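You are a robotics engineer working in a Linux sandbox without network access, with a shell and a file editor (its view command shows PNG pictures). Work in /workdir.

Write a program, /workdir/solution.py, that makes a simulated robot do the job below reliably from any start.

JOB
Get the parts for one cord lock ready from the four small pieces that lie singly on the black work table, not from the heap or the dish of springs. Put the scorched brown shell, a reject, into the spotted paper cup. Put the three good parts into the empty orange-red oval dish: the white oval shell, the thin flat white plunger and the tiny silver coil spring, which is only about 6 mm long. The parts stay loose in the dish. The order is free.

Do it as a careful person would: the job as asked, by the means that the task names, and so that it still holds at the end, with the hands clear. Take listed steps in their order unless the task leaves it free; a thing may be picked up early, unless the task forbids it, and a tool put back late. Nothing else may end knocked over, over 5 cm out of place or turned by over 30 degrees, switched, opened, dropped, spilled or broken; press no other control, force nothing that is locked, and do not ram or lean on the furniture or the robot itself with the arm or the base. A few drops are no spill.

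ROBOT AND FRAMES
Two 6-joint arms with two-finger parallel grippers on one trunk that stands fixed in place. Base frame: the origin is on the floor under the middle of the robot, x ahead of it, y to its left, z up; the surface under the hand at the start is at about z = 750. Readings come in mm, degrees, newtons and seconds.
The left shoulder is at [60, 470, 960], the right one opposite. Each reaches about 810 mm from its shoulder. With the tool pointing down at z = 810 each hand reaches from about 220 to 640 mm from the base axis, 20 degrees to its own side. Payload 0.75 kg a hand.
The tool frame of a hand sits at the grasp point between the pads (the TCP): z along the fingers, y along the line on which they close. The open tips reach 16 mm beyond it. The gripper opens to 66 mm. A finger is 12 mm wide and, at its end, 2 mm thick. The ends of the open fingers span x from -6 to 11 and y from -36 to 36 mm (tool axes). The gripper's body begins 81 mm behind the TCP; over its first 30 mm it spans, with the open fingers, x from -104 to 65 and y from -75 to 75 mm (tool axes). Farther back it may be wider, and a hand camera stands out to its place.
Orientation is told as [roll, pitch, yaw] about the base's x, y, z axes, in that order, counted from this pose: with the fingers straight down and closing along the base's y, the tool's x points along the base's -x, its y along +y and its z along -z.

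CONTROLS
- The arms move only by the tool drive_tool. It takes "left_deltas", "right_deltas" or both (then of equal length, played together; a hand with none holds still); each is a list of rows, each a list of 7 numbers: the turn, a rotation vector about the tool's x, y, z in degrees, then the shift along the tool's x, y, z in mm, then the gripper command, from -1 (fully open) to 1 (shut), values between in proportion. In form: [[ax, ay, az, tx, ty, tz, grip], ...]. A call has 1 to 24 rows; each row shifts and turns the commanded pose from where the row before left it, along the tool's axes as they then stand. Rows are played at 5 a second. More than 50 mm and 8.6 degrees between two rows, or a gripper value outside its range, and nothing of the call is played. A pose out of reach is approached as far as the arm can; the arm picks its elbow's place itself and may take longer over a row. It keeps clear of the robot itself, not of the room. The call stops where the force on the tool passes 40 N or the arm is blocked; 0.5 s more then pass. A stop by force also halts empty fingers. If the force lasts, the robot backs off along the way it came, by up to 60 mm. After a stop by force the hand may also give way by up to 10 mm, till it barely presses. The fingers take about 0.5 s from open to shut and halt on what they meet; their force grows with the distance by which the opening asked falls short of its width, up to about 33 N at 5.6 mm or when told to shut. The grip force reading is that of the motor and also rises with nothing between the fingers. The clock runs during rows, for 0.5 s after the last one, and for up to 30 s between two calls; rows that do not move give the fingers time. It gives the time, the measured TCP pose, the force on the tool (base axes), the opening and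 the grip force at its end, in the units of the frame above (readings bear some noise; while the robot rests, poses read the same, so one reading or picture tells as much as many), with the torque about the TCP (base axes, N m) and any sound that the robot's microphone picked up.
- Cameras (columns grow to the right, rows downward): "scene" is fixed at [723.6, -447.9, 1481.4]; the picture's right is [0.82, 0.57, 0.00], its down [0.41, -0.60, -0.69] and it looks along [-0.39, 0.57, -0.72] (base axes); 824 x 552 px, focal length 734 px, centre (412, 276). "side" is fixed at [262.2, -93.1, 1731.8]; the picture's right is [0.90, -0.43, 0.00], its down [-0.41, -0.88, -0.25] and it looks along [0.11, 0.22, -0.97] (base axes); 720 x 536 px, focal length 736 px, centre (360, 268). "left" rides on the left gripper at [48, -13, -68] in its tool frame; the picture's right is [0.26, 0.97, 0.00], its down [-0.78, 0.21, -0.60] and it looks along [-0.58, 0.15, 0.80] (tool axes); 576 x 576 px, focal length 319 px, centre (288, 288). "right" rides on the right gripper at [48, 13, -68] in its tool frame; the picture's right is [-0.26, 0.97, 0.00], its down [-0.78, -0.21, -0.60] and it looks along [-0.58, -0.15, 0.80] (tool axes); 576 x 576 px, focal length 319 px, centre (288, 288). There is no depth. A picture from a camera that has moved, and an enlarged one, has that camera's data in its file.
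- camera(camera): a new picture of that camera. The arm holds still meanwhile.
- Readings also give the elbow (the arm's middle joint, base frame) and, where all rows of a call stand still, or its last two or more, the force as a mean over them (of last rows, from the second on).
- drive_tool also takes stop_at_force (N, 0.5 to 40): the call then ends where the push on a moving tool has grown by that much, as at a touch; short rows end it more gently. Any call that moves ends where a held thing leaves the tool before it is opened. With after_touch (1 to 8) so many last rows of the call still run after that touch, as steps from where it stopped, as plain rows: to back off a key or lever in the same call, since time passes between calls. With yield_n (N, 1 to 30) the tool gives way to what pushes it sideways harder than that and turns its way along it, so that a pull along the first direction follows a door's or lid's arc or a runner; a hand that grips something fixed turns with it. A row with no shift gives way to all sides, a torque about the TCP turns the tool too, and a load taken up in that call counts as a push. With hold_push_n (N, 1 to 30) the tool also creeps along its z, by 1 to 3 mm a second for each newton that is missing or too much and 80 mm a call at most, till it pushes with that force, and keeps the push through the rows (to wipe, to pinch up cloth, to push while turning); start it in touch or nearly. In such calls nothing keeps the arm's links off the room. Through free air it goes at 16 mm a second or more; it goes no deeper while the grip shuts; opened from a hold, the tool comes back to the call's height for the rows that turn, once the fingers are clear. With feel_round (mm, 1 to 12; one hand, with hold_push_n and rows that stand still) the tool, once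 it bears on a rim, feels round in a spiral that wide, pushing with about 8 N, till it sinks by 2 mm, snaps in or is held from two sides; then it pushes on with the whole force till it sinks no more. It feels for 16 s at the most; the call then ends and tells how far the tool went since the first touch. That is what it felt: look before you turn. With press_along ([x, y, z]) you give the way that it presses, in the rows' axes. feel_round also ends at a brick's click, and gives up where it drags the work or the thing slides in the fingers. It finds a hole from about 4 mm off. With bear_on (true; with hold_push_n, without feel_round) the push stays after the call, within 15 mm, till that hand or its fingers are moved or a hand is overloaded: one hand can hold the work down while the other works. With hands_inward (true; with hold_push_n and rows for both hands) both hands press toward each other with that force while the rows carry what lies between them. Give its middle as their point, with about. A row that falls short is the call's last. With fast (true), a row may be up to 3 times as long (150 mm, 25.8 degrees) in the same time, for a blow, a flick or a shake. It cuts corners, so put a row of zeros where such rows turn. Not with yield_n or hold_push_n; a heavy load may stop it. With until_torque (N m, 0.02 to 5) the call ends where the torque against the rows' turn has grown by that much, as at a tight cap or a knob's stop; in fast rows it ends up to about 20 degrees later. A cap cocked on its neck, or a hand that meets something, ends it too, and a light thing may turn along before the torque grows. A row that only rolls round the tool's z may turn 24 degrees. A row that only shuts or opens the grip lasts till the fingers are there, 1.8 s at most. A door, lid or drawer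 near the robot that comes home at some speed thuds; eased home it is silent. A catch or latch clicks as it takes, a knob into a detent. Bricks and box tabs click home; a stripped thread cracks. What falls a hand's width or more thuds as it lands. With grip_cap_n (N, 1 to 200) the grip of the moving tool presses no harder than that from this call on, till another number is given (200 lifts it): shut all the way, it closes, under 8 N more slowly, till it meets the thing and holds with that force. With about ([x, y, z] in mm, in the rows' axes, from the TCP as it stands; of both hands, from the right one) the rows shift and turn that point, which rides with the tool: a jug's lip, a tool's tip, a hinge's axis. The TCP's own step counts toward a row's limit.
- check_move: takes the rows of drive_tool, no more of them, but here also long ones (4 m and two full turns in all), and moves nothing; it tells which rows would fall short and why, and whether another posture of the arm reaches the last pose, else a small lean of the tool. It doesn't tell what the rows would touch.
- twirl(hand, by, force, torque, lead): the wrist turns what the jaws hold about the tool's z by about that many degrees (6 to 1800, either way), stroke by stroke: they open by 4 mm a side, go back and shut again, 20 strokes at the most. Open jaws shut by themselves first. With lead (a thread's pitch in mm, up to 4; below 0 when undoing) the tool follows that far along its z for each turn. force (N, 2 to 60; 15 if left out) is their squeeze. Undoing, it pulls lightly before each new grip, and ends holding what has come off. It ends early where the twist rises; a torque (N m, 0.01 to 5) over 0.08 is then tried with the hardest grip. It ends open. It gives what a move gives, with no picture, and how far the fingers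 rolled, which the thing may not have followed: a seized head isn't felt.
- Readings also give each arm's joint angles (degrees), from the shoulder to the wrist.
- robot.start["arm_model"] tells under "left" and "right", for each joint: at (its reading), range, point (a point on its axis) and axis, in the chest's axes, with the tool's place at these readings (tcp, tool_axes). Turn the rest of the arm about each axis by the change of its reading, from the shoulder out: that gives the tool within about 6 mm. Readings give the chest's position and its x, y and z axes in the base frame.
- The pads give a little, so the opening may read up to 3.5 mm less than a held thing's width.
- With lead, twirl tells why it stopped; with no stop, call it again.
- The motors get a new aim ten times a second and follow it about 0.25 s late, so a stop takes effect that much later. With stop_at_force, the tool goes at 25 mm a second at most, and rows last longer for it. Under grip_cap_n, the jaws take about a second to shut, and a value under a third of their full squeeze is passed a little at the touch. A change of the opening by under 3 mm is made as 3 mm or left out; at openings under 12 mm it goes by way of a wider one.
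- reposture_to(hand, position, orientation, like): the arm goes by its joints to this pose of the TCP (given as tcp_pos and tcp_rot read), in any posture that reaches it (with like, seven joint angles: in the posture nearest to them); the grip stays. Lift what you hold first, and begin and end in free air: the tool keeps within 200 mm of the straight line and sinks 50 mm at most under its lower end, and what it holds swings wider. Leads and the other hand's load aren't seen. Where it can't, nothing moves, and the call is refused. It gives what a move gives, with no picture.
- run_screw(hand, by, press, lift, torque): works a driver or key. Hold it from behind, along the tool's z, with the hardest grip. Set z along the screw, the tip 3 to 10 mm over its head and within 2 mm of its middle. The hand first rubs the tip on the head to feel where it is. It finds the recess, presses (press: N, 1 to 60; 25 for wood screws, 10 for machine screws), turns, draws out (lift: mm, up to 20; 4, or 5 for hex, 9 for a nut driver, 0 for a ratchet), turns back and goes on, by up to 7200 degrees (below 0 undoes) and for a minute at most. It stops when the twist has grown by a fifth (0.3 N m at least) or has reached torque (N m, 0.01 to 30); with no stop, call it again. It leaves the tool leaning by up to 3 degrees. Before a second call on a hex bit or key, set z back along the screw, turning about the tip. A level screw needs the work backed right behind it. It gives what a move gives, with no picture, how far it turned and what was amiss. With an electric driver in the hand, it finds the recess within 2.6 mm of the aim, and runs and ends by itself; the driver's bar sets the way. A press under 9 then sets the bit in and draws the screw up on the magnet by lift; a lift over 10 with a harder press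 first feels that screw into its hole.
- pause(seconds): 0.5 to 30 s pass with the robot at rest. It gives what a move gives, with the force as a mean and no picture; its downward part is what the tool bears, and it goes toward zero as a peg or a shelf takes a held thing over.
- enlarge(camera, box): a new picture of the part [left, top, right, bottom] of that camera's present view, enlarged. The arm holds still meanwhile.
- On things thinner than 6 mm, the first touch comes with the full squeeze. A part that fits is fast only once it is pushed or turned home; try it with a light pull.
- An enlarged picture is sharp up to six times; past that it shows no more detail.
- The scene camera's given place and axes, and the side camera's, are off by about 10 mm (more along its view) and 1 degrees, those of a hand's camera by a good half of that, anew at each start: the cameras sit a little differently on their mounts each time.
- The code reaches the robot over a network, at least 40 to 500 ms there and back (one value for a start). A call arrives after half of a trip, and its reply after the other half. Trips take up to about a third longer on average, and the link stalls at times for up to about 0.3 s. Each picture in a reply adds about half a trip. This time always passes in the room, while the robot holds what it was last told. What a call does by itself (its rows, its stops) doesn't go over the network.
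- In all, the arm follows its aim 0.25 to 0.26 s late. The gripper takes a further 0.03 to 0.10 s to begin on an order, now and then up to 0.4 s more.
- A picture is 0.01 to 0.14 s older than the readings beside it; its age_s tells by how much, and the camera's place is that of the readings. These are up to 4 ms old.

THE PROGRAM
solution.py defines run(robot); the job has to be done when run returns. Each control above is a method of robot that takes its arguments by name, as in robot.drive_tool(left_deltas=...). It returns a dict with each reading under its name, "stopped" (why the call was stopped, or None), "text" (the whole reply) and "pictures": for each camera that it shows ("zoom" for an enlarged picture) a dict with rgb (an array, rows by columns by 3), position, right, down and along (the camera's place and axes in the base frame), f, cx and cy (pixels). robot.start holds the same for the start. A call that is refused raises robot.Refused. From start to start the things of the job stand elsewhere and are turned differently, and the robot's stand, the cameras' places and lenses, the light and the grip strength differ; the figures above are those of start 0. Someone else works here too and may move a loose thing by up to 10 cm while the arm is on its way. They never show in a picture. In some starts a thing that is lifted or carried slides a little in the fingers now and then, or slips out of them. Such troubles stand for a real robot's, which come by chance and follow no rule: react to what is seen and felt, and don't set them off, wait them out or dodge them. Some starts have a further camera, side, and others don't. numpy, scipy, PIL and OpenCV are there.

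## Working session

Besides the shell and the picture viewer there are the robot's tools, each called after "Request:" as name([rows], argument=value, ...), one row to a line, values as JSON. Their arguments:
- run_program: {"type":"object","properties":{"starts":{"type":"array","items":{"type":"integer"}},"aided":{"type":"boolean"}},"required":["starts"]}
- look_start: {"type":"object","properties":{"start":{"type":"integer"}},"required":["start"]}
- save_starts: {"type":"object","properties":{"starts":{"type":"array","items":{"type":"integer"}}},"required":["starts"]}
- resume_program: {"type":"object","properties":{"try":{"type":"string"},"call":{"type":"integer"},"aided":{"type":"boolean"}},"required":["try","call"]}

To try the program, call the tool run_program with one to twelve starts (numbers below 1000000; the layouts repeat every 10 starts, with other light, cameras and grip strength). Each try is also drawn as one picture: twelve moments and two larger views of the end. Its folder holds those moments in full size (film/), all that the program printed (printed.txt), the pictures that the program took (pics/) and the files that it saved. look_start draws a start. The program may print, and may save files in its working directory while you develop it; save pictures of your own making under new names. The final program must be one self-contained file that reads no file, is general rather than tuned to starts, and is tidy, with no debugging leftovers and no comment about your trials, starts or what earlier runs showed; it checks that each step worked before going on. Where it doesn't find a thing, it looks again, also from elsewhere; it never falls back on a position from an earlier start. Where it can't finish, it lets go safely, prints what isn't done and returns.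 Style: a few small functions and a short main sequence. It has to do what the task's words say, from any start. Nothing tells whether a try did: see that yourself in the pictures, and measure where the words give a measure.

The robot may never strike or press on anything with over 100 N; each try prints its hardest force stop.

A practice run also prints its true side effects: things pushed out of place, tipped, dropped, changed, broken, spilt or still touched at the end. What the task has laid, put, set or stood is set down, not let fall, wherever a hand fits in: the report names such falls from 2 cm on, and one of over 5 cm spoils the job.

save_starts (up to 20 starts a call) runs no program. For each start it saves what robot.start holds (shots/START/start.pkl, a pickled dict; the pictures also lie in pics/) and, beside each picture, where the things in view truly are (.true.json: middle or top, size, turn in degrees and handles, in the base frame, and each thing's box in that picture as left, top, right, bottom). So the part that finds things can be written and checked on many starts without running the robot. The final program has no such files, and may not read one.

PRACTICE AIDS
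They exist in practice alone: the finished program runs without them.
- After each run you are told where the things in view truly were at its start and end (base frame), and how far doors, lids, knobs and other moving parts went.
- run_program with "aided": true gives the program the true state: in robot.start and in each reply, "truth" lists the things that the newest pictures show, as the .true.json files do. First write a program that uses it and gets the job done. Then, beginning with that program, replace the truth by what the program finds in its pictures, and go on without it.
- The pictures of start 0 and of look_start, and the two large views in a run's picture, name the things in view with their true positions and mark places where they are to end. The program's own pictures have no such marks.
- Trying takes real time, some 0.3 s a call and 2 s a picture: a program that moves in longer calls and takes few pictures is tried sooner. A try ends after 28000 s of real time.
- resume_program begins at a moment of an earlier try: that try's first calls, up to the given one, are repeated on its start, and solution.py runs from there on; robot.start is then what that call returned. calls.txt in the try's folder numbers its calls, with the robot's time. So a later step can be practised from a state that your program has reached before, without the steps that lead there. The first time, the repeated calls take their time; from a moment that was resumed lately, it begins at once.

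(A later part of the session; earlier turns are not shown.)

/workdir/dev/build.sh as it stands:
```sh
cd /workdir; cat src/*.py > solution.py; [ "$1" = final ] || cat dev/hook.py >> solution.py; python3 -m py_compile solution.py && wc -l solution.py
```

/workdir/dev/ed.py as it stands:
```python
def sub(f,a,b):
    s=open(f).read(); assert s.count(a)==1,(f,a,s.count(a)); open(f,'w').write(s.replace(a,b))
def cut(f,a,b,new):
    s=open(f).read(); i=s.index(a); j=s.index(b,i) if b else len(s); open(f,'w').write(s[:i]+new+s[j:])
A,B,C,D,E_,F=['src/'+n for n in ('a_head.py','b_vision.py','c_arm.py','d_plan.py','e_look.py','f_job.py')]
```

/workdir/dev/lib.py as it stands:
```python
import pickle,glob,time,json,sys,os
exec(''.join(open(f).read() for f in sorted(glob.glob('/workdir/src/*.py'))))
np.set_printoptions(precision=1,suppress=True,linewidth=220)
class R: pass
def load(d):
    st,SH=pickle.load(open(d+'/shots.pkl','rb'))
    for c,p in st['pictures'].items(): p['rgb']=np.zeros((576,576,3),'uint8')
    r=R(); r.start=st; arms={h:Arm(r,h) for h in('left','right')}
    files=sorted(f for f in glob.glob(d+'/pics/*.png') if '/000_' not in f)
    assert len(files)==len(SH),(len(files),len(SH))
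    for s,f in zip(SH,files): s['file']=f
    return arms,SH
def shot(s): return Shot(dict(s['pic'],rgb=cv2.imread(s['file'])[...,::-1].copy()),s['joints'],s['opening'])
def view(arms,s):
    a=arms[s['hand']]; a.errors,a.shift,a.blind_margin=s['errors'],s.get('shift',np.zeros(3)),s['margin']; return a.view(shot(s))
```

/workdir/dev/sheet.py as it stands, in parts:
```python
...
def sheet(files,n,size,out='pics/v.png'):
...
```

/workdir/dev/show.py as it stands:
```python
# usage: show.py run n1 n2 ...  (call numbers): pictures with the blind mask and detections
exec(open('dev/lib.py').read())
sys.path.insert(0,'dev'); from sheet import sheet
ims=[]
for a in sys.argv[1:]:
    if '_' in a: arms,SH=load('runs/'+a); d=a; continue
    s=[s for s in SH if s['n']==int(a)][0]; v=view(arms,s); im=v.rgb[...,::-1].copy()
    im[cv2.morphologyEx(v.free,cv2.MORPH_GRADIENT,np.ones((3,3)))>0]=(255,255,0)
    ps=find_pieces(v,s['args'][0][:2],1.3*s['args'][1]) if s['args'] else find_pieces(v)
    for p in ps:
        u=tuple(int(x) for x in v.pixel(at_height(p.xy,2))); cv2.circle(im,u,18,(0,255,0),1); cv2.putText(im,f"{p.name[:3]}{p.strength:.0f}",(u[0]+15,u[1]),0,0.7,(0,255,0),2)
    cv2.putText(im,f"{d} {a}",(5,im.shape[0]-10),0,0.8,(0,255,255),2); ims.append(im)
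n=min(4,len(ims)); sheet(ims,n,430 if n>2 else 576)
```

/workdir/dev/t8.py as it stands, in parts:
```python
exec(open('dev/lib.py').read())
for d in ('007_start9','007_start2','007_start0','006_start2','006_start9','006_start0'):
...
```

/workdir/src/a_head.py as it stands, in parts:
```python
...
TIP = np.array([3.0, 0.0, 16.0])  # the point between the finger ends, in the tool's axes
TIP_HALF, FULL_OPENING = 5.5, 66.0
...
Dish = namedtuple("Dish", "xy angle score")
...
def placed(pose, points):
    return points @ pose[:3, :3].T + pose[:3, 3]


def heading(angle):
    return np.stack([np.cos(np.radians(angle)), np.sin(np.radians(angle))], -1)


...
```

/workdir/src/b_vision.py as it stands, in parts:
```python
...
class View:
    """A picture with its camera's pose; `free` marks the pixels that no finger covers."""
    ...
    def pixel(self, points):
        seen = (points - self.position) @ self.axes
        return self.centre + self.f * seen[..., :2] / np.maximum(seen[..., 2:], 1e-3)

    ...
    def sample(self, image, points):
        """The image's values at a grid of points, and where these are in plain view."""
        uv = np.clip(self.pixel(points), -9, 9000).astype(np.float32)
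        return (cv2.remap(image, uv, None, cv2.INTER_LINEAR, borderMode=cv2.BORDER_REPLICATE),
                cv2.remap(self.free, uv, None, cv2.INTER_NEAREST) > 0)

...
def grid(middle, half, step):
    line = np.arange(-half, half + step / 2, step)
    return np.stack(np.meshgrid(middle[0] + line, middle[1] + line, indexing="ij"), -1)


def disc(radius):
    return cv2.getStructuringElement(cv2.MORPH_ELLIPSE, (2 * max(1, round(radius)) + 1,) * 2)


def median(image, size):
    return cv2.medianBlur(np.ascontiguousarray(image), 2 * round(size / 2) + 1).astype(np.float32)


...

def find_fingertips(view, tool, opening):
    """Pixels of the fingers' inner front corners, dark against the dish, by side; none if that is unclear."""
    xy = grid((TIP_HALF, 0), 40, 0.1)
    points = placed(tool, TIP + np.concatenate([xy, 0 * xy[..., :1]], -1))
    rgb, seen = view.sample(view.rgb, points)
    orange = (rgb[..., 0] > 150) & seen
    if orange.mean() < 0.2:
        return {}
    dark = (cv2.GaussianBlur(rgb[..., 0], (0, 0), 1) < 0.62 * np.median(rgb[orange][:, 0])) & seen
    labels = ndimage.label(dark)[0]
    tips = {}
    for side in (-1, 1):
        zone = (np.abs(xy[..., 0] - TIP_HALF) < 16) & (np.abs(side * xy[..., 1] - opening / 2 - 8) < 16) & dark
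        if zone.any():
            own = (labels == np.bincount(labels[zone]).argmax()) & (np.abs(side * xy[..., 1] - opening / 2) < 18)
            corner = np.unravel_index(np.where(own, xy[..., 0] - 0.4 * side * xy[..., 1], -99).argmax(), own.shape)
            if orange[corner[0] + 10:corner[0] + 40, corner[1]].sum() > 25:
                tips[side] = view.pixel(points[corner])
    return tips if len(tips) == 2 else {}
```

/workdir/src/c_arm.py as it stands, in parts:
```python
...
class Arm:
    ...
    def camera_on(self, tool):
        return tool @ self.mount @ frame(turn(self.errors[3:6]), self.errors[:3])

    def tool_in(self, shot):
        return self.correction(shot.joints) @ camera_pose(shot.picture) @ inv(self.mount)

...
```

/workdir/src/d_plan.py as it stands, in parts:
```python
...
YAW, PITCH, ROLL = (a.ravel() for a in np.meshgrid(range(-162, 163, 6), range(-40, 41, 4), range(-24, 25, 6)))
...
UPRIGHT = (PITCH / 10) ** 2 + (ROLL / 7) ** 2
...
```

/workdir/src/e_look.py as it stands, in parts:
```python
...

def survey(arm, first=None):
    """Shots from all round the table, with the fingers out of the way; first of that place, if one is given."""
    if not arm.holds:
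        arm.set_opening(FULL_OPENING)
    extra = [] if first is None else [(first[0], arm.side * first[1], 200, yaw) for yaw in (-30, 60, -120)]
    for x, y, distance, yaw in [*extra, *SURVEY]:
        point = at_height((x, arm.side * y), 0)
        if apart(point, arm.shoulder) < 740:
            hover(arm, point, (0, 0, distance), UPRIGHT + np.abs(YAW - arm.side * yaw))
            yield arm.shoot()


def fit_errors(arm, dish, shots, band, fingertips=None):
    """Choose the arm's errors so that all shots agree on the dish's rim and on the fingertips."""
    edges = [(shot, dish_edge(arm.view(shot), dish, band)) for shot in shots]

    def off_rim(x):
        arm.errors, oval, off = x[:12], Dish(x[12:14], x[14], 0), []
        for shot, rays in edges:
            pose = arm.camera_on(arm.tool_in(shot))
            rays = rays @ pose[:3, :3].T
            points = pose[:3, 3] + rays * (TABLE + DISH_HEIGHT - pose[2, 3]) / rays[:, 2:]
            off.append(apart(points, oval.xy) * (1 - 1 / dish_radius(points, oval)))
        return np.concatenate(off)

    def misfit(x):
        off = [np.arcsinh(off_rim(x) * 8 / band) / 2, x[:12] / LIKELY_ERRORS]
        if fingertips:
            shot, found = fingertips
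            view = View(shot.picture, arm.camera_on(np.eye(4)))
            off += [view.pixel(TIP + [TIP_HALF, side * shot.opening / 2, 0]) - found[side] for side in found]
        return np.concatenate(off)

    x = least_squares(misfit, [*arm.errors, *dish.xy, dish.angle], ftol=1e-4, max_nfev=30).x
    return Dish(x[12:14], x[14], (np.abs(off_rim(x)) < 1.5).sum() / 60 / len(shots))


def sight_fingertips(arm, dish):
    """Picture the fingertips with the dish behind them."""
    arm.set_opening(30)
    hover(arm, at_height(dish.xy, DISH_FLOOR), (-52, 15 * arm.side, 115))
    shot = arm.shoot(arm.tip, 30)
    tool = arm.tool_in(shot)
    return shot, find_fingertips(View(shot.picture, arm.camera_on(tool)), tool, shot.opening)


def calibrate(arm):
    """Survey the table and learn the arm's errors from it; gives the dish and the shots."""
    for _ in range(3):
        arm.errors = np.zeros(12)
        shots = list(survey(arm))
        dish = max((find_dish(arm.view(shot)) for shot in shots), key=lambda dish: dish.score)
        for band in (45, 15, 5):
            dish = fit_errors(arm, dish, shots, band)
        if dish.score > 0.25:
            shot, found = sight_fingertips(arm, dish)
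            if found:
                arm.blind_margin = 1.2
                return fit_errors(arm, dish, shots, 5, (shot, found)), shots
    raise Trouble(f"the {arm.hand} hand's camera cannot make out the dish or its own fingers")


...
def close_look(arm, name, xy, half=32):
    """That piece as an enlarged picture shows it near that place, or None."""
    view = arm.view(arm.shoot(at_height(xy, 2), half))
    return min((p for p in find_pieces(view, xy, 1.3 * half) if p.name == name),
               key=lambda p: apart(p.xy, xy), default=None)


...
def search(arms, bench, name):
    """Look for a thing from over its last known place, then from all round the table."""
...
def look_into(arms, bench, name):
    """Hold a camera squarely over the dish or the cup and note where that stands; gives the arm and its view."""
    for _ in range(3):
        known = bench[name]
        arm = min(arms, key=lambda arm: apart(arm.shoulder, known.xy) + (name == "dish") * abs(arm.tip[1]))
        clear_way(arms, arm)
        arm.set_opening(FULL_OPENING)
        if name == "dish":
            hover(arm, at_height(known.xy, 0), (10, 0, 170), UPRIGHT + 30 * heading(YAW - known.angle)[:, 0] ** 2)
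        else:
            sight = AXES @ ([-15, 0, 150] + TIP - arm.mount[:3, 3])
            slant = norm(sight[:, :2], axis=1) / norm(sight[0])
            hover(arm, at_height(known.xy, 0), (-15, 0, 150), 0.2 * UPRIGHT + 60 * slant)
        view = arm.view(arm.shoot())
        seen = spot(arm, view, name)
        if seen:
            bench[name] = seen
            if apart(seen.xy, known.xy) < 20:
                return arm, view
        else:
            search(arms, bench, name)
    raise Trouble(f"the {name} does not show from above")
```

Request:
run_program(starts=[11,16,18,19,10,13], aided=true)

```text
start 11: the program ran to its end; ended at 305 s after 281 calls; force stops 0; side effects: none; picture: runs/010_start11/film.png
truly, at the start (base frame, mm): scorched reject shell middle [500.0, 80.0, 754.0], turned 90.0 degrees; spotted paper cup middle [436.0, 232.0, 788.0], turned 27.0 degrees; cord lock shell middle [320.0, 170.0, 754.0], turned 180.0 degrees; orange dish middle [338.0, -74.0, 763.0], turned 82.0 degrees; cord lock plunger middle [240.0, -60.0, 752.0], turned 0.0 degrees; bench scale tare button middle [484.0, -135.0, 769.0], slid to -0.0 (shut 0.0, open 2.0); bench scale middle [570.0, -80.0, 759.0], turned -90.0 degrees; parts scoop middle [548.0, -212.0, 771.0], turned 180.0 degrees
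truly, at the end (base frame, mm): scorched reject shell middle [436.0, 241.0, 758.0], turned 89.0 degrees; spotted paper cup middle [435.0, 232.0, 788.0], turned 27.0 degrees; cord lock shell middle [341.0, -31.0, 758.0], turned 178.0 degrees; orange dish middle [338.0, -70.0, 763.0], turned 82.0 degrees; cord lock plunger middle [333.0, -106.0, 756.0], turned 0.0 degrees; small spring middle [334.0, -74.0, 755.0], turned 90.0 degrees; spring stock bag middle [522.0, -395.0, 761.0]; shell stock bag middle [519.0, -502.0, 766.0]; plastic tub middle [555.0, -600.0, 793.0], turned 90.0 degrees; parts scoop middle [548.0, -212.0, 771.0], turned 180.0 degrees; bench scale tare button middle [484.0, -135.0, 769.0], slid to -0.0 (shut 0.0, open 2.0); clear cup middle [655.0, -415.0, 785.0], turned 90.0 degrees; lid middle [280.0, -800.0, 809.0], turned 90.0 degrees; cord lock plunger middle [630.0, -576.0, 752.0], turned 50.0 degrees; lidded box middle [280.0, -800.0, 780.0], turned 90.0 degrees
truly, parts that move: bench scale tare button slides from 0 (shut) to 2 (open) mm: -0 at the start, -0 to -0 on the way, -0 at the end; work lamp switch slides from 0 (shut) to 2 (open) mm: -0 at the start, -0 to -0 on the way, -0 at the end
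All four pieces are in place.

start 16: the program ran to its end; ended at 359 s after 275 calls; force stops 0; side effects: none; picture: runs/010_start16/film.png
truly, at the start (base frame, mm): scorched reject shell middle [500.0, 80.0, 754.0], turned 90.0 degrees; spotted paper cup middle [524.0, 179.0, 788.0], turned 141.0 degrees; cord lock shell middle [320.0, 170.0, 754.0], turned 180.0 degrees; orange dish middle [380.0, -20.0, 763.0], turned 90.0 degrees; cord lock plunger middle [240.0, -60.0, 752.0], turned 0.0 degrees; bench scale tare button middle [484.0, -135.0, 769.0], slid to -0.0 (shut 0.0, open 2.0); bench scale middle [570.0, -80.0, 759.0], turned -90.0 degrees; parts scoop middle [548.0, -212.0, 771.0], turned 180.0 degrees; work lamp middle [730.0, 61.0, 978.0], turned 0.0 degrees
truly, at the end (base frame, mm): scorched reject shell middle [523.0, 172.0, 758.0], turned 92.0 degrees; spotted paper cup middle [522.0, 180.0, 788.0], turned 141.0 degrees; cord lock shell middle [377.0, 17.0, 758.0], turned 175.0 degrees; orange dish middle [382.0, -23.0, 763.0], turned 90.0 degrees; cord lock plunger middle [382.0, -62.0, 756.0], turned 1.0 degrees; small spring middle [379.0, -28.0, 755.0], turned 91.0 degrees; spring stock bag middle [522.0, -395.0, 761.0]; shell stock bag middle [519.0, -502.0, 766.0]; plastic tub middle [555.0, -600.0, 793.0], turned 90.0 degrees; parts scoop middle [548.0, -212.0, 771.0], turned 180.0 degrees; bench scale tare button middle [484.0, -135.0, 769.0], slid to -0.0 (shut 0.0, open 2.0); clear cup middle [655.0, -415.0, 785.0], turned 90.0 degrees; cord lock plunger middle [630.0, -576.0, 752.0], turned 50.0 degrees
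truly, parts that move: bench scale tare button slides from 0 (shut) to 2 (open) mm: -0 at the start, -0 to -0 on the way, -0 at the end; work lamp switch slides from 0 (shut) to 2 (open) mm: -0 at the start, -0 to -0 on the way, -0 at the end
All four pieces are in place.

start 18: the program ran to its end; ended at 357 s after 282 calls; force stops 0; side effects: none; picture: runs/010_start18/film.png
truly, at the start (base frame, mm): scorched reject shell middle [500.0, 80.0, 754.0], turned 90.0 degrees; spotted paper cup middle [537.0, 211.0, 788.0], turned -54.0 degrees; cord lock shell middle [320.0, 170.0, 754.0], turned 180.0 degrees; orange dish middle [343.0, -5.0, 763.0], turned 86.0 degrees; cord lock plunger middle [240.0, -60.0, 752.0], turned 0.0 degrees; bench scale tare button middle [484.0, -135.0, 769.0], slid to -0.0 (shut 0.0, open 2.0); bench scale middle [570.0, -80.0, 759.0], turned -90.0 degrees; parts scoop middle [548.0, -212.0, 771.0], turned 180.0 degrees; spring stock bag middle [522.0, -395.0, 761.0]
truly, at the end (base frame, mm): scorched reject shell middle [534.0, 216.0, 758.0], turned 108.0 degrees; spotted paper cup middle [537.0, 211.0, 788.0], turned -54.0 degrees; cord lock shell middle [342.0, 31.0, 758.0], turned 180.0 degrees; orange dish middle [342.0, -7.0, 763.0], turned 86.0 degrees; cord lock plunger middle [340.0, -44.0, 756.0], turned 0.0 degrees; small spring middle [339.0, -13.0, 755.0], turned 91.0 degrees; spring stock bag middle [522.0, -395.0, 761.0]; shell stock bag middle [519.0, -502.0, 766.0]; plastic tub middle [555.0, -600.0, 793.0], turned 90.0 degrees; parts scoop middle [548.0, -212.0, 771.0], turned 180.0 degrees; bench scale tare button middle [484.0, -135.0, 769.0], slid to -0.0 (shut 0.0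, open 2.0); clear cup middle [655.0, -415.0, 785.0], turned 90.0 degrees; lid middle [280.0, -800.0, 809.0], turned 90.0 degrees; cord lock plunger middle [630.0, -576.0, 752.0], turned 50.0 degrees; lidded box middle [280.0, -800.0, 780.0], turned 90.0 degrees
truly, parts that move: bench scale tare button slides from 0 (shut) to 2 (open) mm: -0 at the start, -0 to -0 on the way, -0 at the end; work lamp switch slides from 0 (shut) to 2 (open) mm: -0 at the start, -0 to -0 on the way, -0 at the end
All four pieces are in place.

start 19: the program ran to its end; ended at 441 s after 325 calls; force stops 0; side effects: none; picture: runs/010_start19/film.png
truly, at the start (base frame, mm): scorched reject shell middle [550.0, 30.0, 754.0], turned 90.0 degrees; spotted paper cup middle [617.0, 42.0, 788.0], turned -177.0 degrees; cord lock shell middle [370.0, 120.0, 754.0], turned 180.0 degrees; orange dish middle [430.0, -70.0, 763.0], turned 90.0 degrees; cord lock plunger middle [290.0, -110.0, 752.0], turned 0.0 degrees; bench scale tare button middle [534.0, -185.0, 769.0], slid to -0.0 (shut 0.0, open 2.0); bench scale middle [620.0, -130.0, 759.0], turned -90.0 degrees; parts scoop middle [598.0, -262.0, 771.0], turned 180.0 degrees; work lamp middle [780.0, 11.0, 978.0], turned 0.0 degrees
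truly, at the end (base frame, mm): scorched reject shell middle [620.0, 41.0, 758.0], turned 73.0 degrees; spotted paper cup middle [619.0, 40.0, 788.0], turned -177.0 degrees; cord lock shell middle [424.0, -24.0, 758.0], turned 151.0 degrees; orange dish middle [430.0, -70.0, 763.0], turned 90.0 degrees; cord lock plunger middle [429.0, -111.0, 756.0], turned 0.0 degrees; small spring middle [427.0, -74.0, 755.0], turned 90.0 degrees; spring stock bag middle [572.0, -445.0, 761.0]; shell stock bag middle [569.0, -552.0, 766.0]; bench scale tare button middle [534.0, -185.0, 769.0], slid to -0.0 (shut 0.0, open 2.0); parts scoop middle [598.0, -262.0, 771.0], turned 180.0 degrees; plastic tub middle [605.0, -650.0, 793.0], turned 90.0 degrees
truly, parts that move: bench scale tare button slides from 0 (shut) to 2 (open) mm: -0 at the start, -0 to -0 on the way, -0 at the end; work lamp switch slides from 0 (shut) to 2 (open) mm: -0 at the start, -0 to -0 on the way, -0 at the end
With the reject: the left arm was stopped: stopped in row 3 (left hand): the held thing left the tool; the commanded pose is now the measured one.
All four pieces are in place.

start 10: the program ran to its end; ended at 109 s after 75 calls; force stops 0; side effects: none; picture: runs/010_start10/film.png
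truly, at the start (base frame, mm): scorched reject shell middle [550.0, 30.0, 754.0], turned 90.0 degrees; spotted paper cup middle [600.0, 116.0, 788.0], turned -15.0 degrees; cord lock shell middle [370.0, 120.0, 754.0], turned -180.0 degrees; orange dish middle [426.0, -56.0, 763.0], turned -89.0 degrees; cord lock plunger middle [290.0, -110.0, 752.0], turned 0.0 degrees; bench scale tare button middle [534.0, -185.0, 769.0], slid to -0.0 (shut 0.0, open 2.0)
truly, at the end (base frame, mm): scorched reject shell middle [550.0, 30.0, 754.0], turned 90.0 degrees; spotted paper cup middle [600.0, 116.0, 788.0], turned -15.0 degrees; cord lock shell middle [370.0, 120.0, 754.0], turned -180.0 degrees; orange dish middle [426.0, -56.0, 763.0], turned -89.0 degrees; cord lock plunger middle [290.0, -110.0, 752.0], turned 0.0 degrees; spring stock bag middle [572.0, -445.0, 761.0]; shell stock bag middle [569.0, -551.0, 766.0]; bench scale tare button middle [534.0, -185.0, 769.0], slid to -0.0 (shut 0.0, open 2.0); parts scoop middle [598.0, -262.0, 771.0], turned -180.0 degrees; plastic tub middle [605.0, -650.0, 793.0], turned 90.0 degrees; clear cup middle [705.0, -465.0, 785.0], turned 90.0 degrees
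truly, parts that move: bench scale tare button slides from 0 (shut) to 2 (open) mm: -0 at the start, -0 to -0 on the way, -0 at the end; work lamp switch slides from 0 (shut) to 2 (open) mm: -0 at the start, -0 to -0 on the way, -0 at the end
Giving up: the left hand's camera cannot make out the dish or its own fingers.
Not in place: shell, plunger, spring, reject

start 13: the program ran to its end; ended at 344 s after 283 calls; force stops 0; side effects: none; picture: runs/010_start13/film.png
truly, at the start (base frame, mm): scorched reject shell middle [500.0, 80.0, 754.0], turned 90.0 degrees; spotted paper cup middle [579.0, 196.0, 788.0], turned -172.0 degrees; cord lock shell middle [320.0, 170.0, 754.0], turned 180.0 degrees; orange dish middle [380.0, -20.0, 763.0], turned 90.0 degrees; cord lock plunger middle [240.0, -60.0, 752.0], turned 0.0 degrees; bench scale tare button middle [484.0, -135.0, 769.0], slid to -0.0 (shut 0.0, open 2.0); bench scale middle [570.0, -80.0, 759.0], turned -90.0 degrees; work lamp middle [730.0, 61.0, 978.0], turned 0.0 degrees
truly, at the end (base frame, mm): scorched reject shell middle [581.0, 196.0, 758.0], turned -24.0 degrees; spotted paper cup middle [579.0, 196.0, 788.0], turned -171.0 degrees; cord lock shell middle [376.0, 22.0, 758.0], turned 174.0 degrees; orange dish middle [380.0, -22.0, 763.0], turned 90.0 degrees; cord lock plunger middle [380.0, -58.0, 756.0], turned 0.0 degrees; small spring middle [376.0, -25.0, 755.0], turned 91.0 degrees; spring stock bag middle [522.0, -395.0, 761.0]; shell stock bag middle [519.0, -502.0, 766.0]; plastic tub middle [555.0, -600.0, 793.0], turned 90.0 degrees; parts scoop middle [548.0, -212.0, 771.0], turned 180.0 degrees; bench scale tare button middle [484.0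, -135.0, 769.0], slid to -0.0 (shut 0.0, open 2.0); clear cup middle [655.0, -415.0, 785.0], turned 90.0 degrees; cord lock plunger middle [630.0, -576.0, 752.0], turned 50.0 degrees
truly, parts that move: bench scale tare button slides from 0 (shut) to 2 (open) mm: -0 at the start, -0 to -0 on the way, -0 at the end; work lamp switch slides from 0 (shut) to 2 (open) mm: -0 at the start, -0 to -0 on the way, -0 at the end
All four pieces are in place.
```

```bash
cd /workdir; grep "fit_errors\|errors\|sight_fing" runs/010_start10/log.txt | cut -c1-190 | sed -n '7,40p'; grep -B14 -A22 "STOPPED" runs/010_start19/log.txt | grep -v "shot\|plan_" | cut -c1-170
```

```text
19 26s sight_fingertips right dish[421.  -59.1] 91.98157311998652 s0.43 err[-5.  -3.1] ->  cpu0.1
19 26s fit_errors right dish[421.  -59.1] 91.98157311998652 s0.43 err[-5.  -3.1] 5 -> dish[421.2 -59.6] 91.77463806633361 s0.52 err[-4.8 -3.6] cpu0.1
19 26s   errors [-1.5 -3.6 -5.6 -0.5 -0.1  0.1 -0.  -0.1 -0.6  0.6  1.6  3.2]
35 50s fit_errors left dish[419. -43.] 92 s0.74 err[-7. 13.] 45 -> dish[424.1 -49. ] 91.8440117056621 s0.30 err[-1.9  7. ] cpu0.1
35 50s   errors [ 4.4  1.9  7.  -0.2  0.2  0.2 -0.   0.  -0.  -0.5 -0.1 -2.7]
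35 50s fit_errors left dish[424.1 -49. ] 91.8440117056621 s0.30 err[-1.9  7. ] 15 -> dish[429. -49.] 91.35504794711625 s0.32 err[3. 7.] cpu0.1
35 50s   errors [ 5.3  1.3  6.7 -0.4  0.2  0.1 -0.   0.1 -0.  -1.1 -0.6 -2.8]
35 50s fit_errors left dish[429. -49.] 91.35504794711625 s0.32 err[3. 7.] 5 -> dish[429.3 -48. ] 91.31263605315738 s0.33 err[3.3 8. ] cpu0.1
35 50s   errors [ 7.1 -0.7  6.1 -0.9 -0.2 -0.1 -0.   0.1  0.  -1.2 -0.6 -2.8]
38 55s sight_fingertips left dish[429.3 -48. ] 91.31263605315738 s0.33 err[3.3 8. ] ->  cpu0.1
53 75s fit_errors left dish[419. -43.] 92 s0.76 err[-7. 13.] 45 -> dish[423.9 -49.2] 91.57351552696076 s0.33 err[-2.1  6.8] cpu0.1
53 75s   errors [ 4.4  1.9  6.3 -0.2  0.2  0.2  0.   0.  -0.  -0.5 -0.1 -2.8]
53 75s fit_errors left dish[423.9 -49.2] 91.57351552696076 s0.33 err[-2.1  6.8] 15 -> dish[427.6 -49. ] 91.35420502217147 s0.35 err[1.6 7. ] cpu0.1
53 75s   errors [ 5.5  1.8  5.5 -0.4  0.1  0.1 -0.   0.2 -0.  -0.9 -0.6 -2.8]
53 75s fit_errors left dish[427.6 -49. ] 91.35420502217147 s0.35 err[1.6 7. ] 5 -> dish[427.2 -48.3] 91.21864514892108 s0.35 err[1.2 7.7] cpu0.1
53 75s   errors [ 6.8 -0.   4.1 -1.  -0.1 -0.1 -0.   0.2  0.1 -0.9 -0.7 -3. ]
56 80s sight_fingertips left dish[427.2 -48.3] 91.21864514892108 s0.35 err[1.2 7.7] ->  cpu0.1
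71 100s fit_errors left dish[419. -43.] 92 s0.75 err[-7. 13.] 45 -> dish[423.9 -48.6] 91.91504185557139 s0.30 err[-2.1  7.4] cpu0.1
71 100s   errors [ 4.3  1.9  6.5 -0.2  0.2  0.2 -0.   0.   0.  -0.5 -0.1 -2.6]
71 100s fit_errors left dish[423.9 -48.6] 91.91504185557139 s0.30 err[-2.1  7.4] 15 -> dish[428.7 -48.3] 91.33497965384849 s0.33 err[2.7 7.7] cpu0.1
71 100s   errors [ 5.4  1.7  5.5 -0.4  0.1  0.1 -0.   0.1 -0.  -1.1 -0.6 -2.8]
71 100s fit_errors left dish[428.7 -48.3] 91.33497965384849 s0.33 err[2.7 7.7] 5 -> dish[428.8 -47.2] 91.26983595698167 s0.34 err[2.8 8.8] cpu0.1
71 100s   errors [ 6.7  0.   4.3 -0.9 -0.1 -0.1 -0.   0.2  0.1 -1.2 -0.6 -2.8]
74 105s sight_fingertips left dish[428.8 -47.2] 91.26983595698167 s0.34 err[2.8 8.8] ->  cpu0.1
224 304s     step l to [548.   21.4 750.8] [ 22.7 -16.5 -36. ] err [ 1.  -0.5  2.5] [0.3 0.  0.5] h0.7 f [ 13.9 -13.9   7.6] w36.7
225 305s     step l to [548.   21.4 750.8] [ 22.7 -16.5 -36. ] err [ 0.9 -0.5  2.5] [ 0.2 -0.2  0.1] h0.7 f [ 18.7 -19.5   8.5] w36.3
226 306s     step l to [548.   21.4 750.8] [ 22.7 -16.5 -36. ] err [ 0.8 -0.3  2.5] [ 0.2 -0.2  0.1] h0.7 f [ 11.6 -11.7   8.5] w36.3
227 307s     step l to [548.   21.4 750.8] [ 22.7 -16.5 -36. ] err [ 0.5 -0.1  2.6] [ 0.1 -0.1 -0. ] h0.8 f [-1.5  0.8  9.9] w36.7
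231 311s     lift [-0.7  1.1 -0.1] 4 push1.4
231 311s reach_for reject -> plan left c19.5 tip[545.9  21.5 750. ] aim[ 22.7 -16.5 -36. ] o36.7 cpu1.3
232 313s     open l 0.0 -> 19.1 32.8 h0.9
235 316s     lift [-1.1  1.7  0.3] 3 push-3.2
236 317s     step l to [545.3  23.5 794. ] [ 22.  -16.  -36.5] err [ -4.5   6.  -19.8] [-1.4  1.5 -0.1] h21.7 f [ 10.7 -11.1  -8.6] w19.5
237 318s     step l to [545.3  23.5 794. ] [ 22.  -16.  -36.5] err [-1.3  2.4 -1. ] [-0.4  0.1  0.2] h40.6 f [ 3.4 -4.5 -8.4] w19.5
237 318s take left reject -> None cpu0.0
238 320s     step l to [544.   25.9 865. ] [ 21.6 -15.9 -36.4] err [-0.2  0.6 -1. ] [-0.   0.2  0.2] h111.5 f [-0.1  0.6 -8.4] w19.5
239 322s TRUTH reject [548.  34. 864.] -> [598. 113. 754.]
239 322s STOPPED stopped in row 3 (left hand): the held thing left the tool; the commanded pose is now the measured one
239 322s put_in_cup left reject TROUBLE the left arm was stopped: stopped in row 3 (left hand): the held thing left the tool; the commanded pose is now the measured one
240 324s     open l 66.0 -> 65.9 0.0 h161.9
242 331s     step l to [574.7  67.4 892.3] [ 17.2 -17.8 120. ] err [ 0.5 -0.8  7.5] [ 0.9 -0.1 -0.3] h143.5 f [-23.1  16.1  -3. ] w65.9
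243 331s find_cup -> cup[613.9  32.2]  s1.00 err[-5.1 -7.8] cpu0.3
243 331s spot left cup -> cup[613.9  32.2]  s1.00 err[-5.1 -7.8] cpu0.3
243 331s look_into cup ->  cpu0.4
243 331s brown_in_cup cup[613.9  32.2]  s1.00 err[-5.1 -7.8] -> False cpu0.0
243 331s in_place reject -> False cpu0.4
244 333s     open l 66.0 -> 65.9 0.1 h143.5
246 340s     step l to [511.4  95.6 942.3] [ 13.9  -8.  -30. ] err [  2.    1.4 -20.5] [-1.3  1.   1.1] h170.4 f [ 19.1 -13.8  -1.5] w65.9
247 341s     step l to [511.4  95.6 942.3] [ 13.9  -8.  -30. ] err [-1.7  0.8 -2.4] [-0.4  0.5 -0.2] h188.2 f [11.1 -9.3 -3.5] w65.9
249 341s close_look left reject -> reject[590.5 106.3] w16.8@147/23.7 s1.0 err[-7.5 -6.7] cpu0.1
249 341s spot left reject -> reject[590.5 106.3] w16.8@147/23.7 s1.0 err[-7.5 -6.7] cpu0.4
249 341s search reject -> None cpu0.4
```

```bash
cd /workdir && python3 dev/show.py 010_start10 19 38 56 74
```

```text
(no output)
```

View /workdir/pics/v.png

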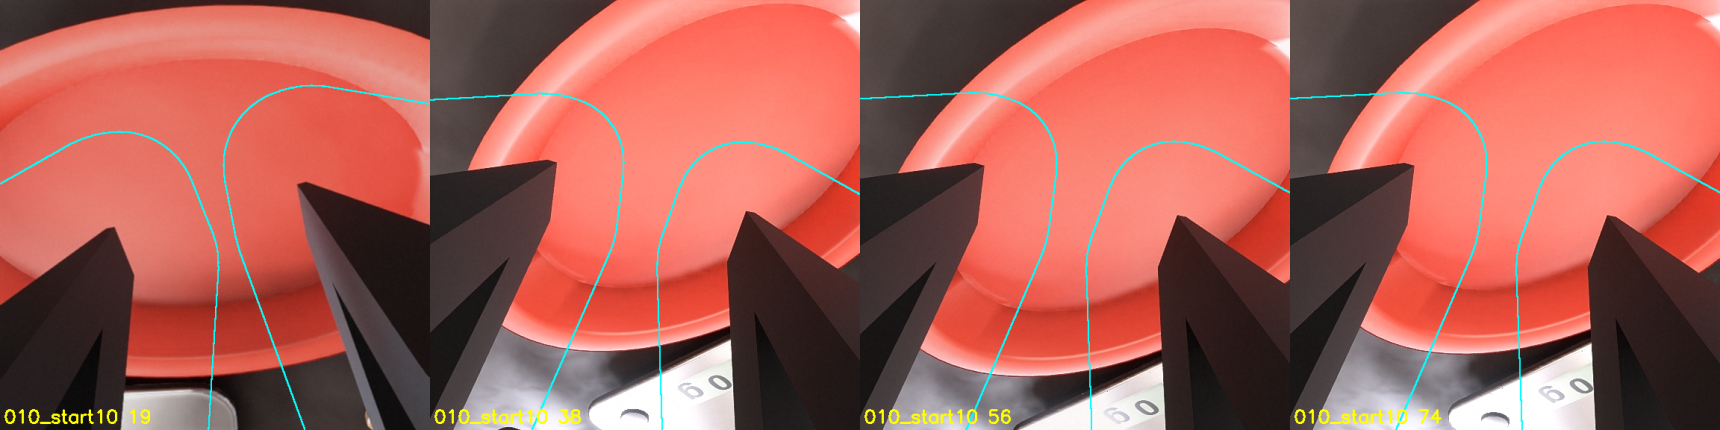

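```bash
cd /workdir && python3 - <<'E'
exec(open('dev/ed.py').read())
cut(B,'def find_fingertips',None,'''def find_fingertips(view, tool, opening):
    """Pixels of the fingers' inner front corners, dark against the dish, by side; none if that is unclear."""
    xy = grid((TIP_HALF, 0), 40, 0.1)
    points = placed(tool, TIP + np.concatenate([xy, 0 * xy[..., :1]], -1))
    rgb, seen = view.sample(view.rgb, points)
    orange = (rgb[..., 0] > 150) & (rgb[..., 1] < 0.9 * rgb[..., 0]) & seen
    if orange.mean() < 0.15:
        return {}
    rim = max(cv2.findContours(orange.astype(np.uint8), cv2.RETR_EXTERNAL, cv2.CHAIN_APPROX_SIMPLE)[0], key=cv2.contourArea)
    dish = cv2.erode(cv2.fillPoly(np.zeros(seen.shape, np.uint8), [cv2.convexHull(rim)], 1), disc(8)) > 0
    labels = ndimage.label((cv2.GaussianBlur(rgb[..., 0], (0, 0), 1) < 0.62 * np.median(rgb[orange][:, 0])) & dish)[0]
    tips = {}
    for side in (-1, 1):
        zone = (np.abs(xy[..., 0] - TIP_HALF) < 16) & (np.abs(side * xy[..., 1] - opening / 2 - 8) < 16) & (labels > 0)
        if zone.any():
            own = labels == np.bincount(labels[zone]).argmax()
            corner = np.unravel_index(np.where(own, xy[..., 0] - 0.4 * side * xy[..., 1], -99).argmax(), own.shape)
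            if dish[corner[0] + 10:corner[0] + 30, corner[1]].sum() == 20:
                tips[side] = view.pixel(points[corner])
    return tips if len(tips) == 2 and norm(tips[1] - tips[-1]) > 20 else {}


''')
sub(E_,'def survey(','''def along_dish(dish):
    """The cost of each attitude for a look at the dish, which fits the picture best when it lies across it."""
    return UPRIGHT + 30 * heading(YAW - dish.angle)[:, 0] ** 2 * 0 + 30 * heading(YAW - dish.angle)[:, 0] ** 2


def survey(''')
sub(E_,' + 30 * heading(YAW - dish.angle)[:, 0] ** 2 * 0','')
sub(E_,'(-52, 15 * arm.side, 115))','(-52, 15 * arm.side, 115), along_dish(dish))')
sub(E_,'UPRIGHT + 30 * heading(YAW - known.angle)[:, 0] ** 2)','along_dish(known))')
E
cat > dev/t9.py <<'E'
exec(open('dev/lib.py').read())
sys.path.insert(0,'dev'); from sheet import sheet
ims=[]
for d in sorted(glob.glob(sys.argv[1])):
    arms,SH=load(d)
    for s in SH:
        if s['args'] and s['args'][1]==30:
            view(arms,s); a=arms[s['hand']]; sh=shot(s); tool=a.tool_in(sh)
            f=find_fingertips(View(sh.picture,a.camera_on(tool)),tool,sh.opening); im=sh.picture['rgb'][...,::-1].copy()
            for u in f.values(): cv2.circle(im,tuple(int(x) for x in u),9,(0,255,0),3)
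            cv2.putText(im,d[5:]+('' if f else ' FAIL'),(5,560),0,1.3,(0,255,255),3); ims.append(im)
sheet(ims,8,200)
E
python3 dev/t9.py 'runs/0[01][089]*'
```

```text
(no output)
```

View /workdir/pics/v.png

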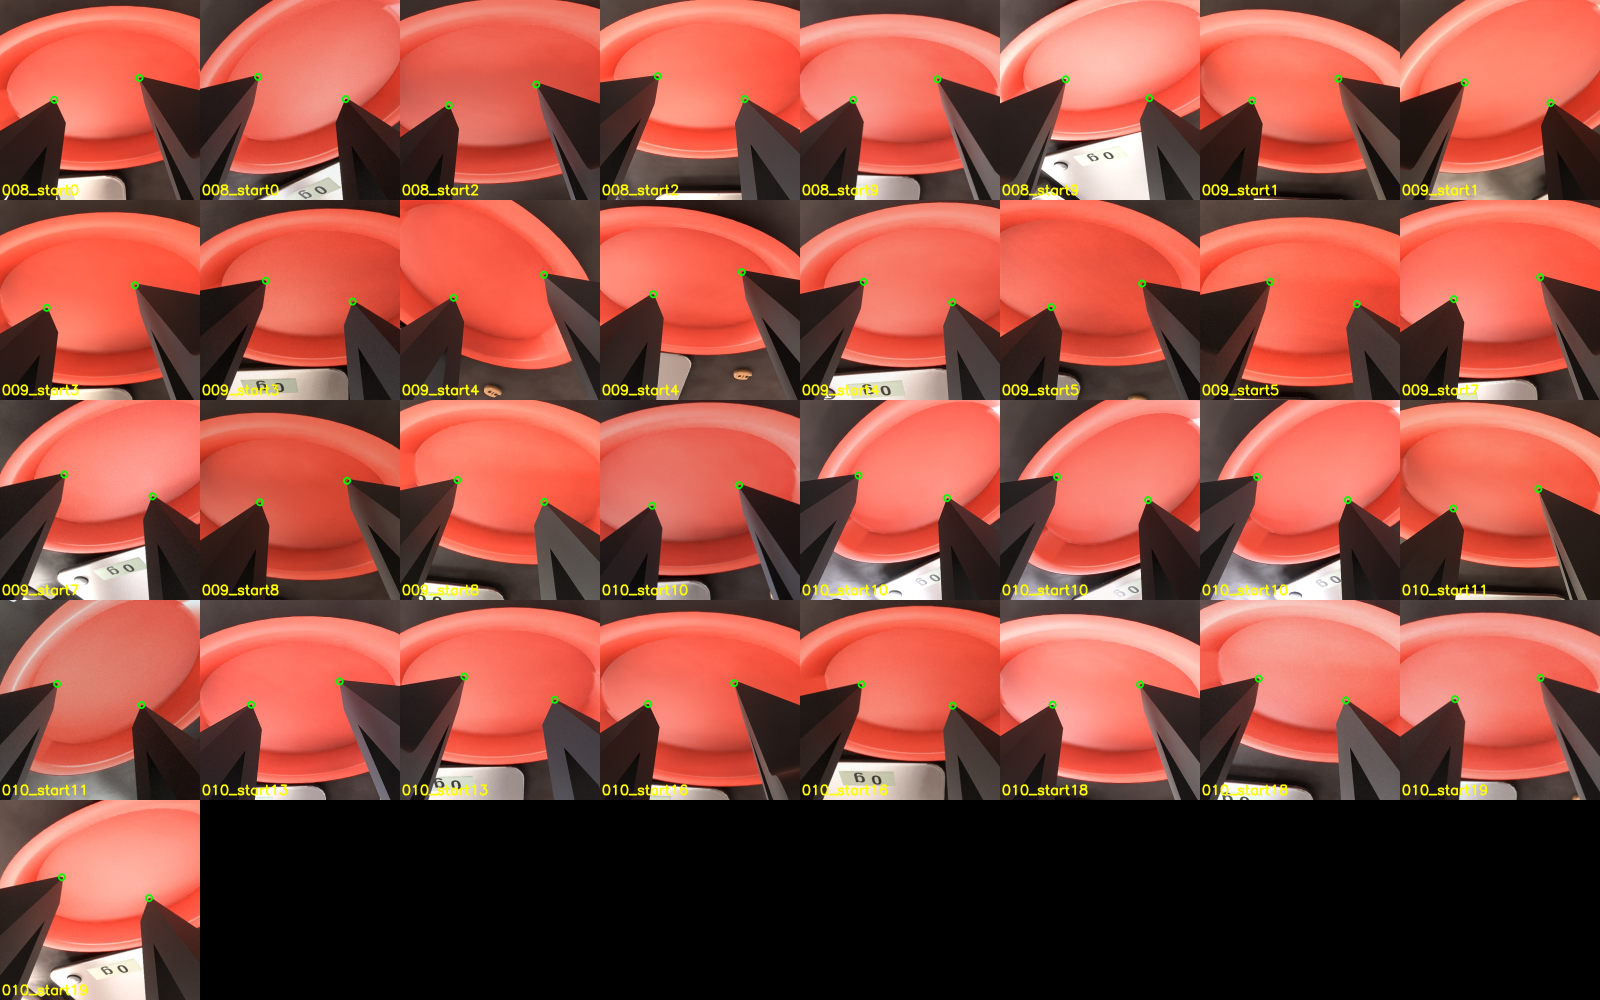

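```bash
cd /workdir && python3 - <<'E'
exec(open('dev/ed.py').read())
sub(E_,'if dish.score > 0.25:','if dish.score > 0.6:')
sub(E_,'''    return Dish(x[12:14], x[14], (np.abs(off_rim(x)) < 1.5).sum() / 60 / len(shots))''','''    close = np.abs(off_rim(x)) < 1.5
    return Dish(x[12:14], x[14], close.sum() / max(len(close), 120))''')
E
cat > dev/sum.py <<'E'
import sys,glob,re
for d in sorted(glob.glob('/workdir/runs/'+sys.argv[1]+'_*')):
    try: L=open(d+'/log.txt').read().split('\n')
    except Exception: continue
    g=lambda p:[m.group(1) for l in L for m in [re.search(p,l)] if m]
    print('==',d.split('/')[-1],'fit',g(r'sight_fingertips .* s(\S+) '),'touch',g(r'open . 0.0 -> (\S+ \S+ h\S+)'),'cup',g(r'find_cup 12 -> .* s(\S+)'),'low',g(r'find_cup 0 -> .* s(\S+)'),g(r'find_cup 40 -> .* s(\S+)'))
    held=None
    for l in L:
        m=re.search(r'reach_for (\w+) -> ',l)
        if m: held=m.group(1)
        if re.search(r'in_place',l) and held and ('in_place '+held) in l: held=None
        m=re.search(r'TRUTH (\w+)',l)
        if (m and m.group(1)!=held) or re.search(r'TROUBLE|STOPPED|unmoved.*False|search \w+ ->|Traceback|Error|close_look.*None|spot \w+ (spring|shell|plunger|reject) -> None',l): print('   ',l[:150])
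E
sh dev/build.sh; python3 dev/sum.py 010 | cut -c1-260
```

```text
934 solution.py
== 010_start10 fit ['0.43', '0.33', '0.35', '0.34'] touch [] cup [] low [] []
    74 105s calibrate left TROUBLE the left hand's camera cannot make out the dish or its own fingers
    74 105s take_stock TROUBLE the left hand's camera cannot make out the dish or its own fingers
== 010_start11 fit ['0.38', '0.27'] touch ['15.5 31.3 h2.7', '14.1 31.0 h1.4', '1.9 31.5 h1.9', '15.5 31.2 h3.7'] cup ['0.97'] low ['0.97'] ['0.97']
== 010_start13 fit ['0.40', '0.33'] touch ['15.5 33.3 h2.1', '14.3 32.9 h1.5', '1.9 32.9 h1.2', '15.5 32.9 h2.9'] cup ['0.87'] low ['0.92'] ['0.92']
== 010_start16 fit ['0.42', '0.37'] touch ['15.4 32.8 h3.4', '14.5 32.7 h1.5', '1.7 33.3 h0.9', '15.7 33.3 h4.5'] cup ['0.91'] low ['0.89'] ['0.89']
== 010_start18 fit ['0.34', '0.37'] touch ['15.7 23.2 h0.8', '14.3 23.3 h2.0', '2.2 23.1 h3.2', '15.8 23.3 h1.0'] cup ['0.97'] low ['0.97'] ['0.97']
== 010_start19 fit ['0.44', '0.32'] touch ['15.6 33.4 h2.4', '14.0 33.0 h1.8', '2.0 32.9 h2.2', '19.1 32.8 h0.9', '19.5 33.1 h1.7'] cup ['0.73'] low ['0.54'] ['0.54']
    239 322s STOPPED stopped in row 3 (left hand): the held thing left the tool; the commanded pose is now the measured one
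    239 322s put_in_cup left reject TROUBLE the left arm was stopped: stopped in row 3 (left hand): the held thing left the tool; the commanded pose is no
    249 341s search reject -> None cpu0.4
```

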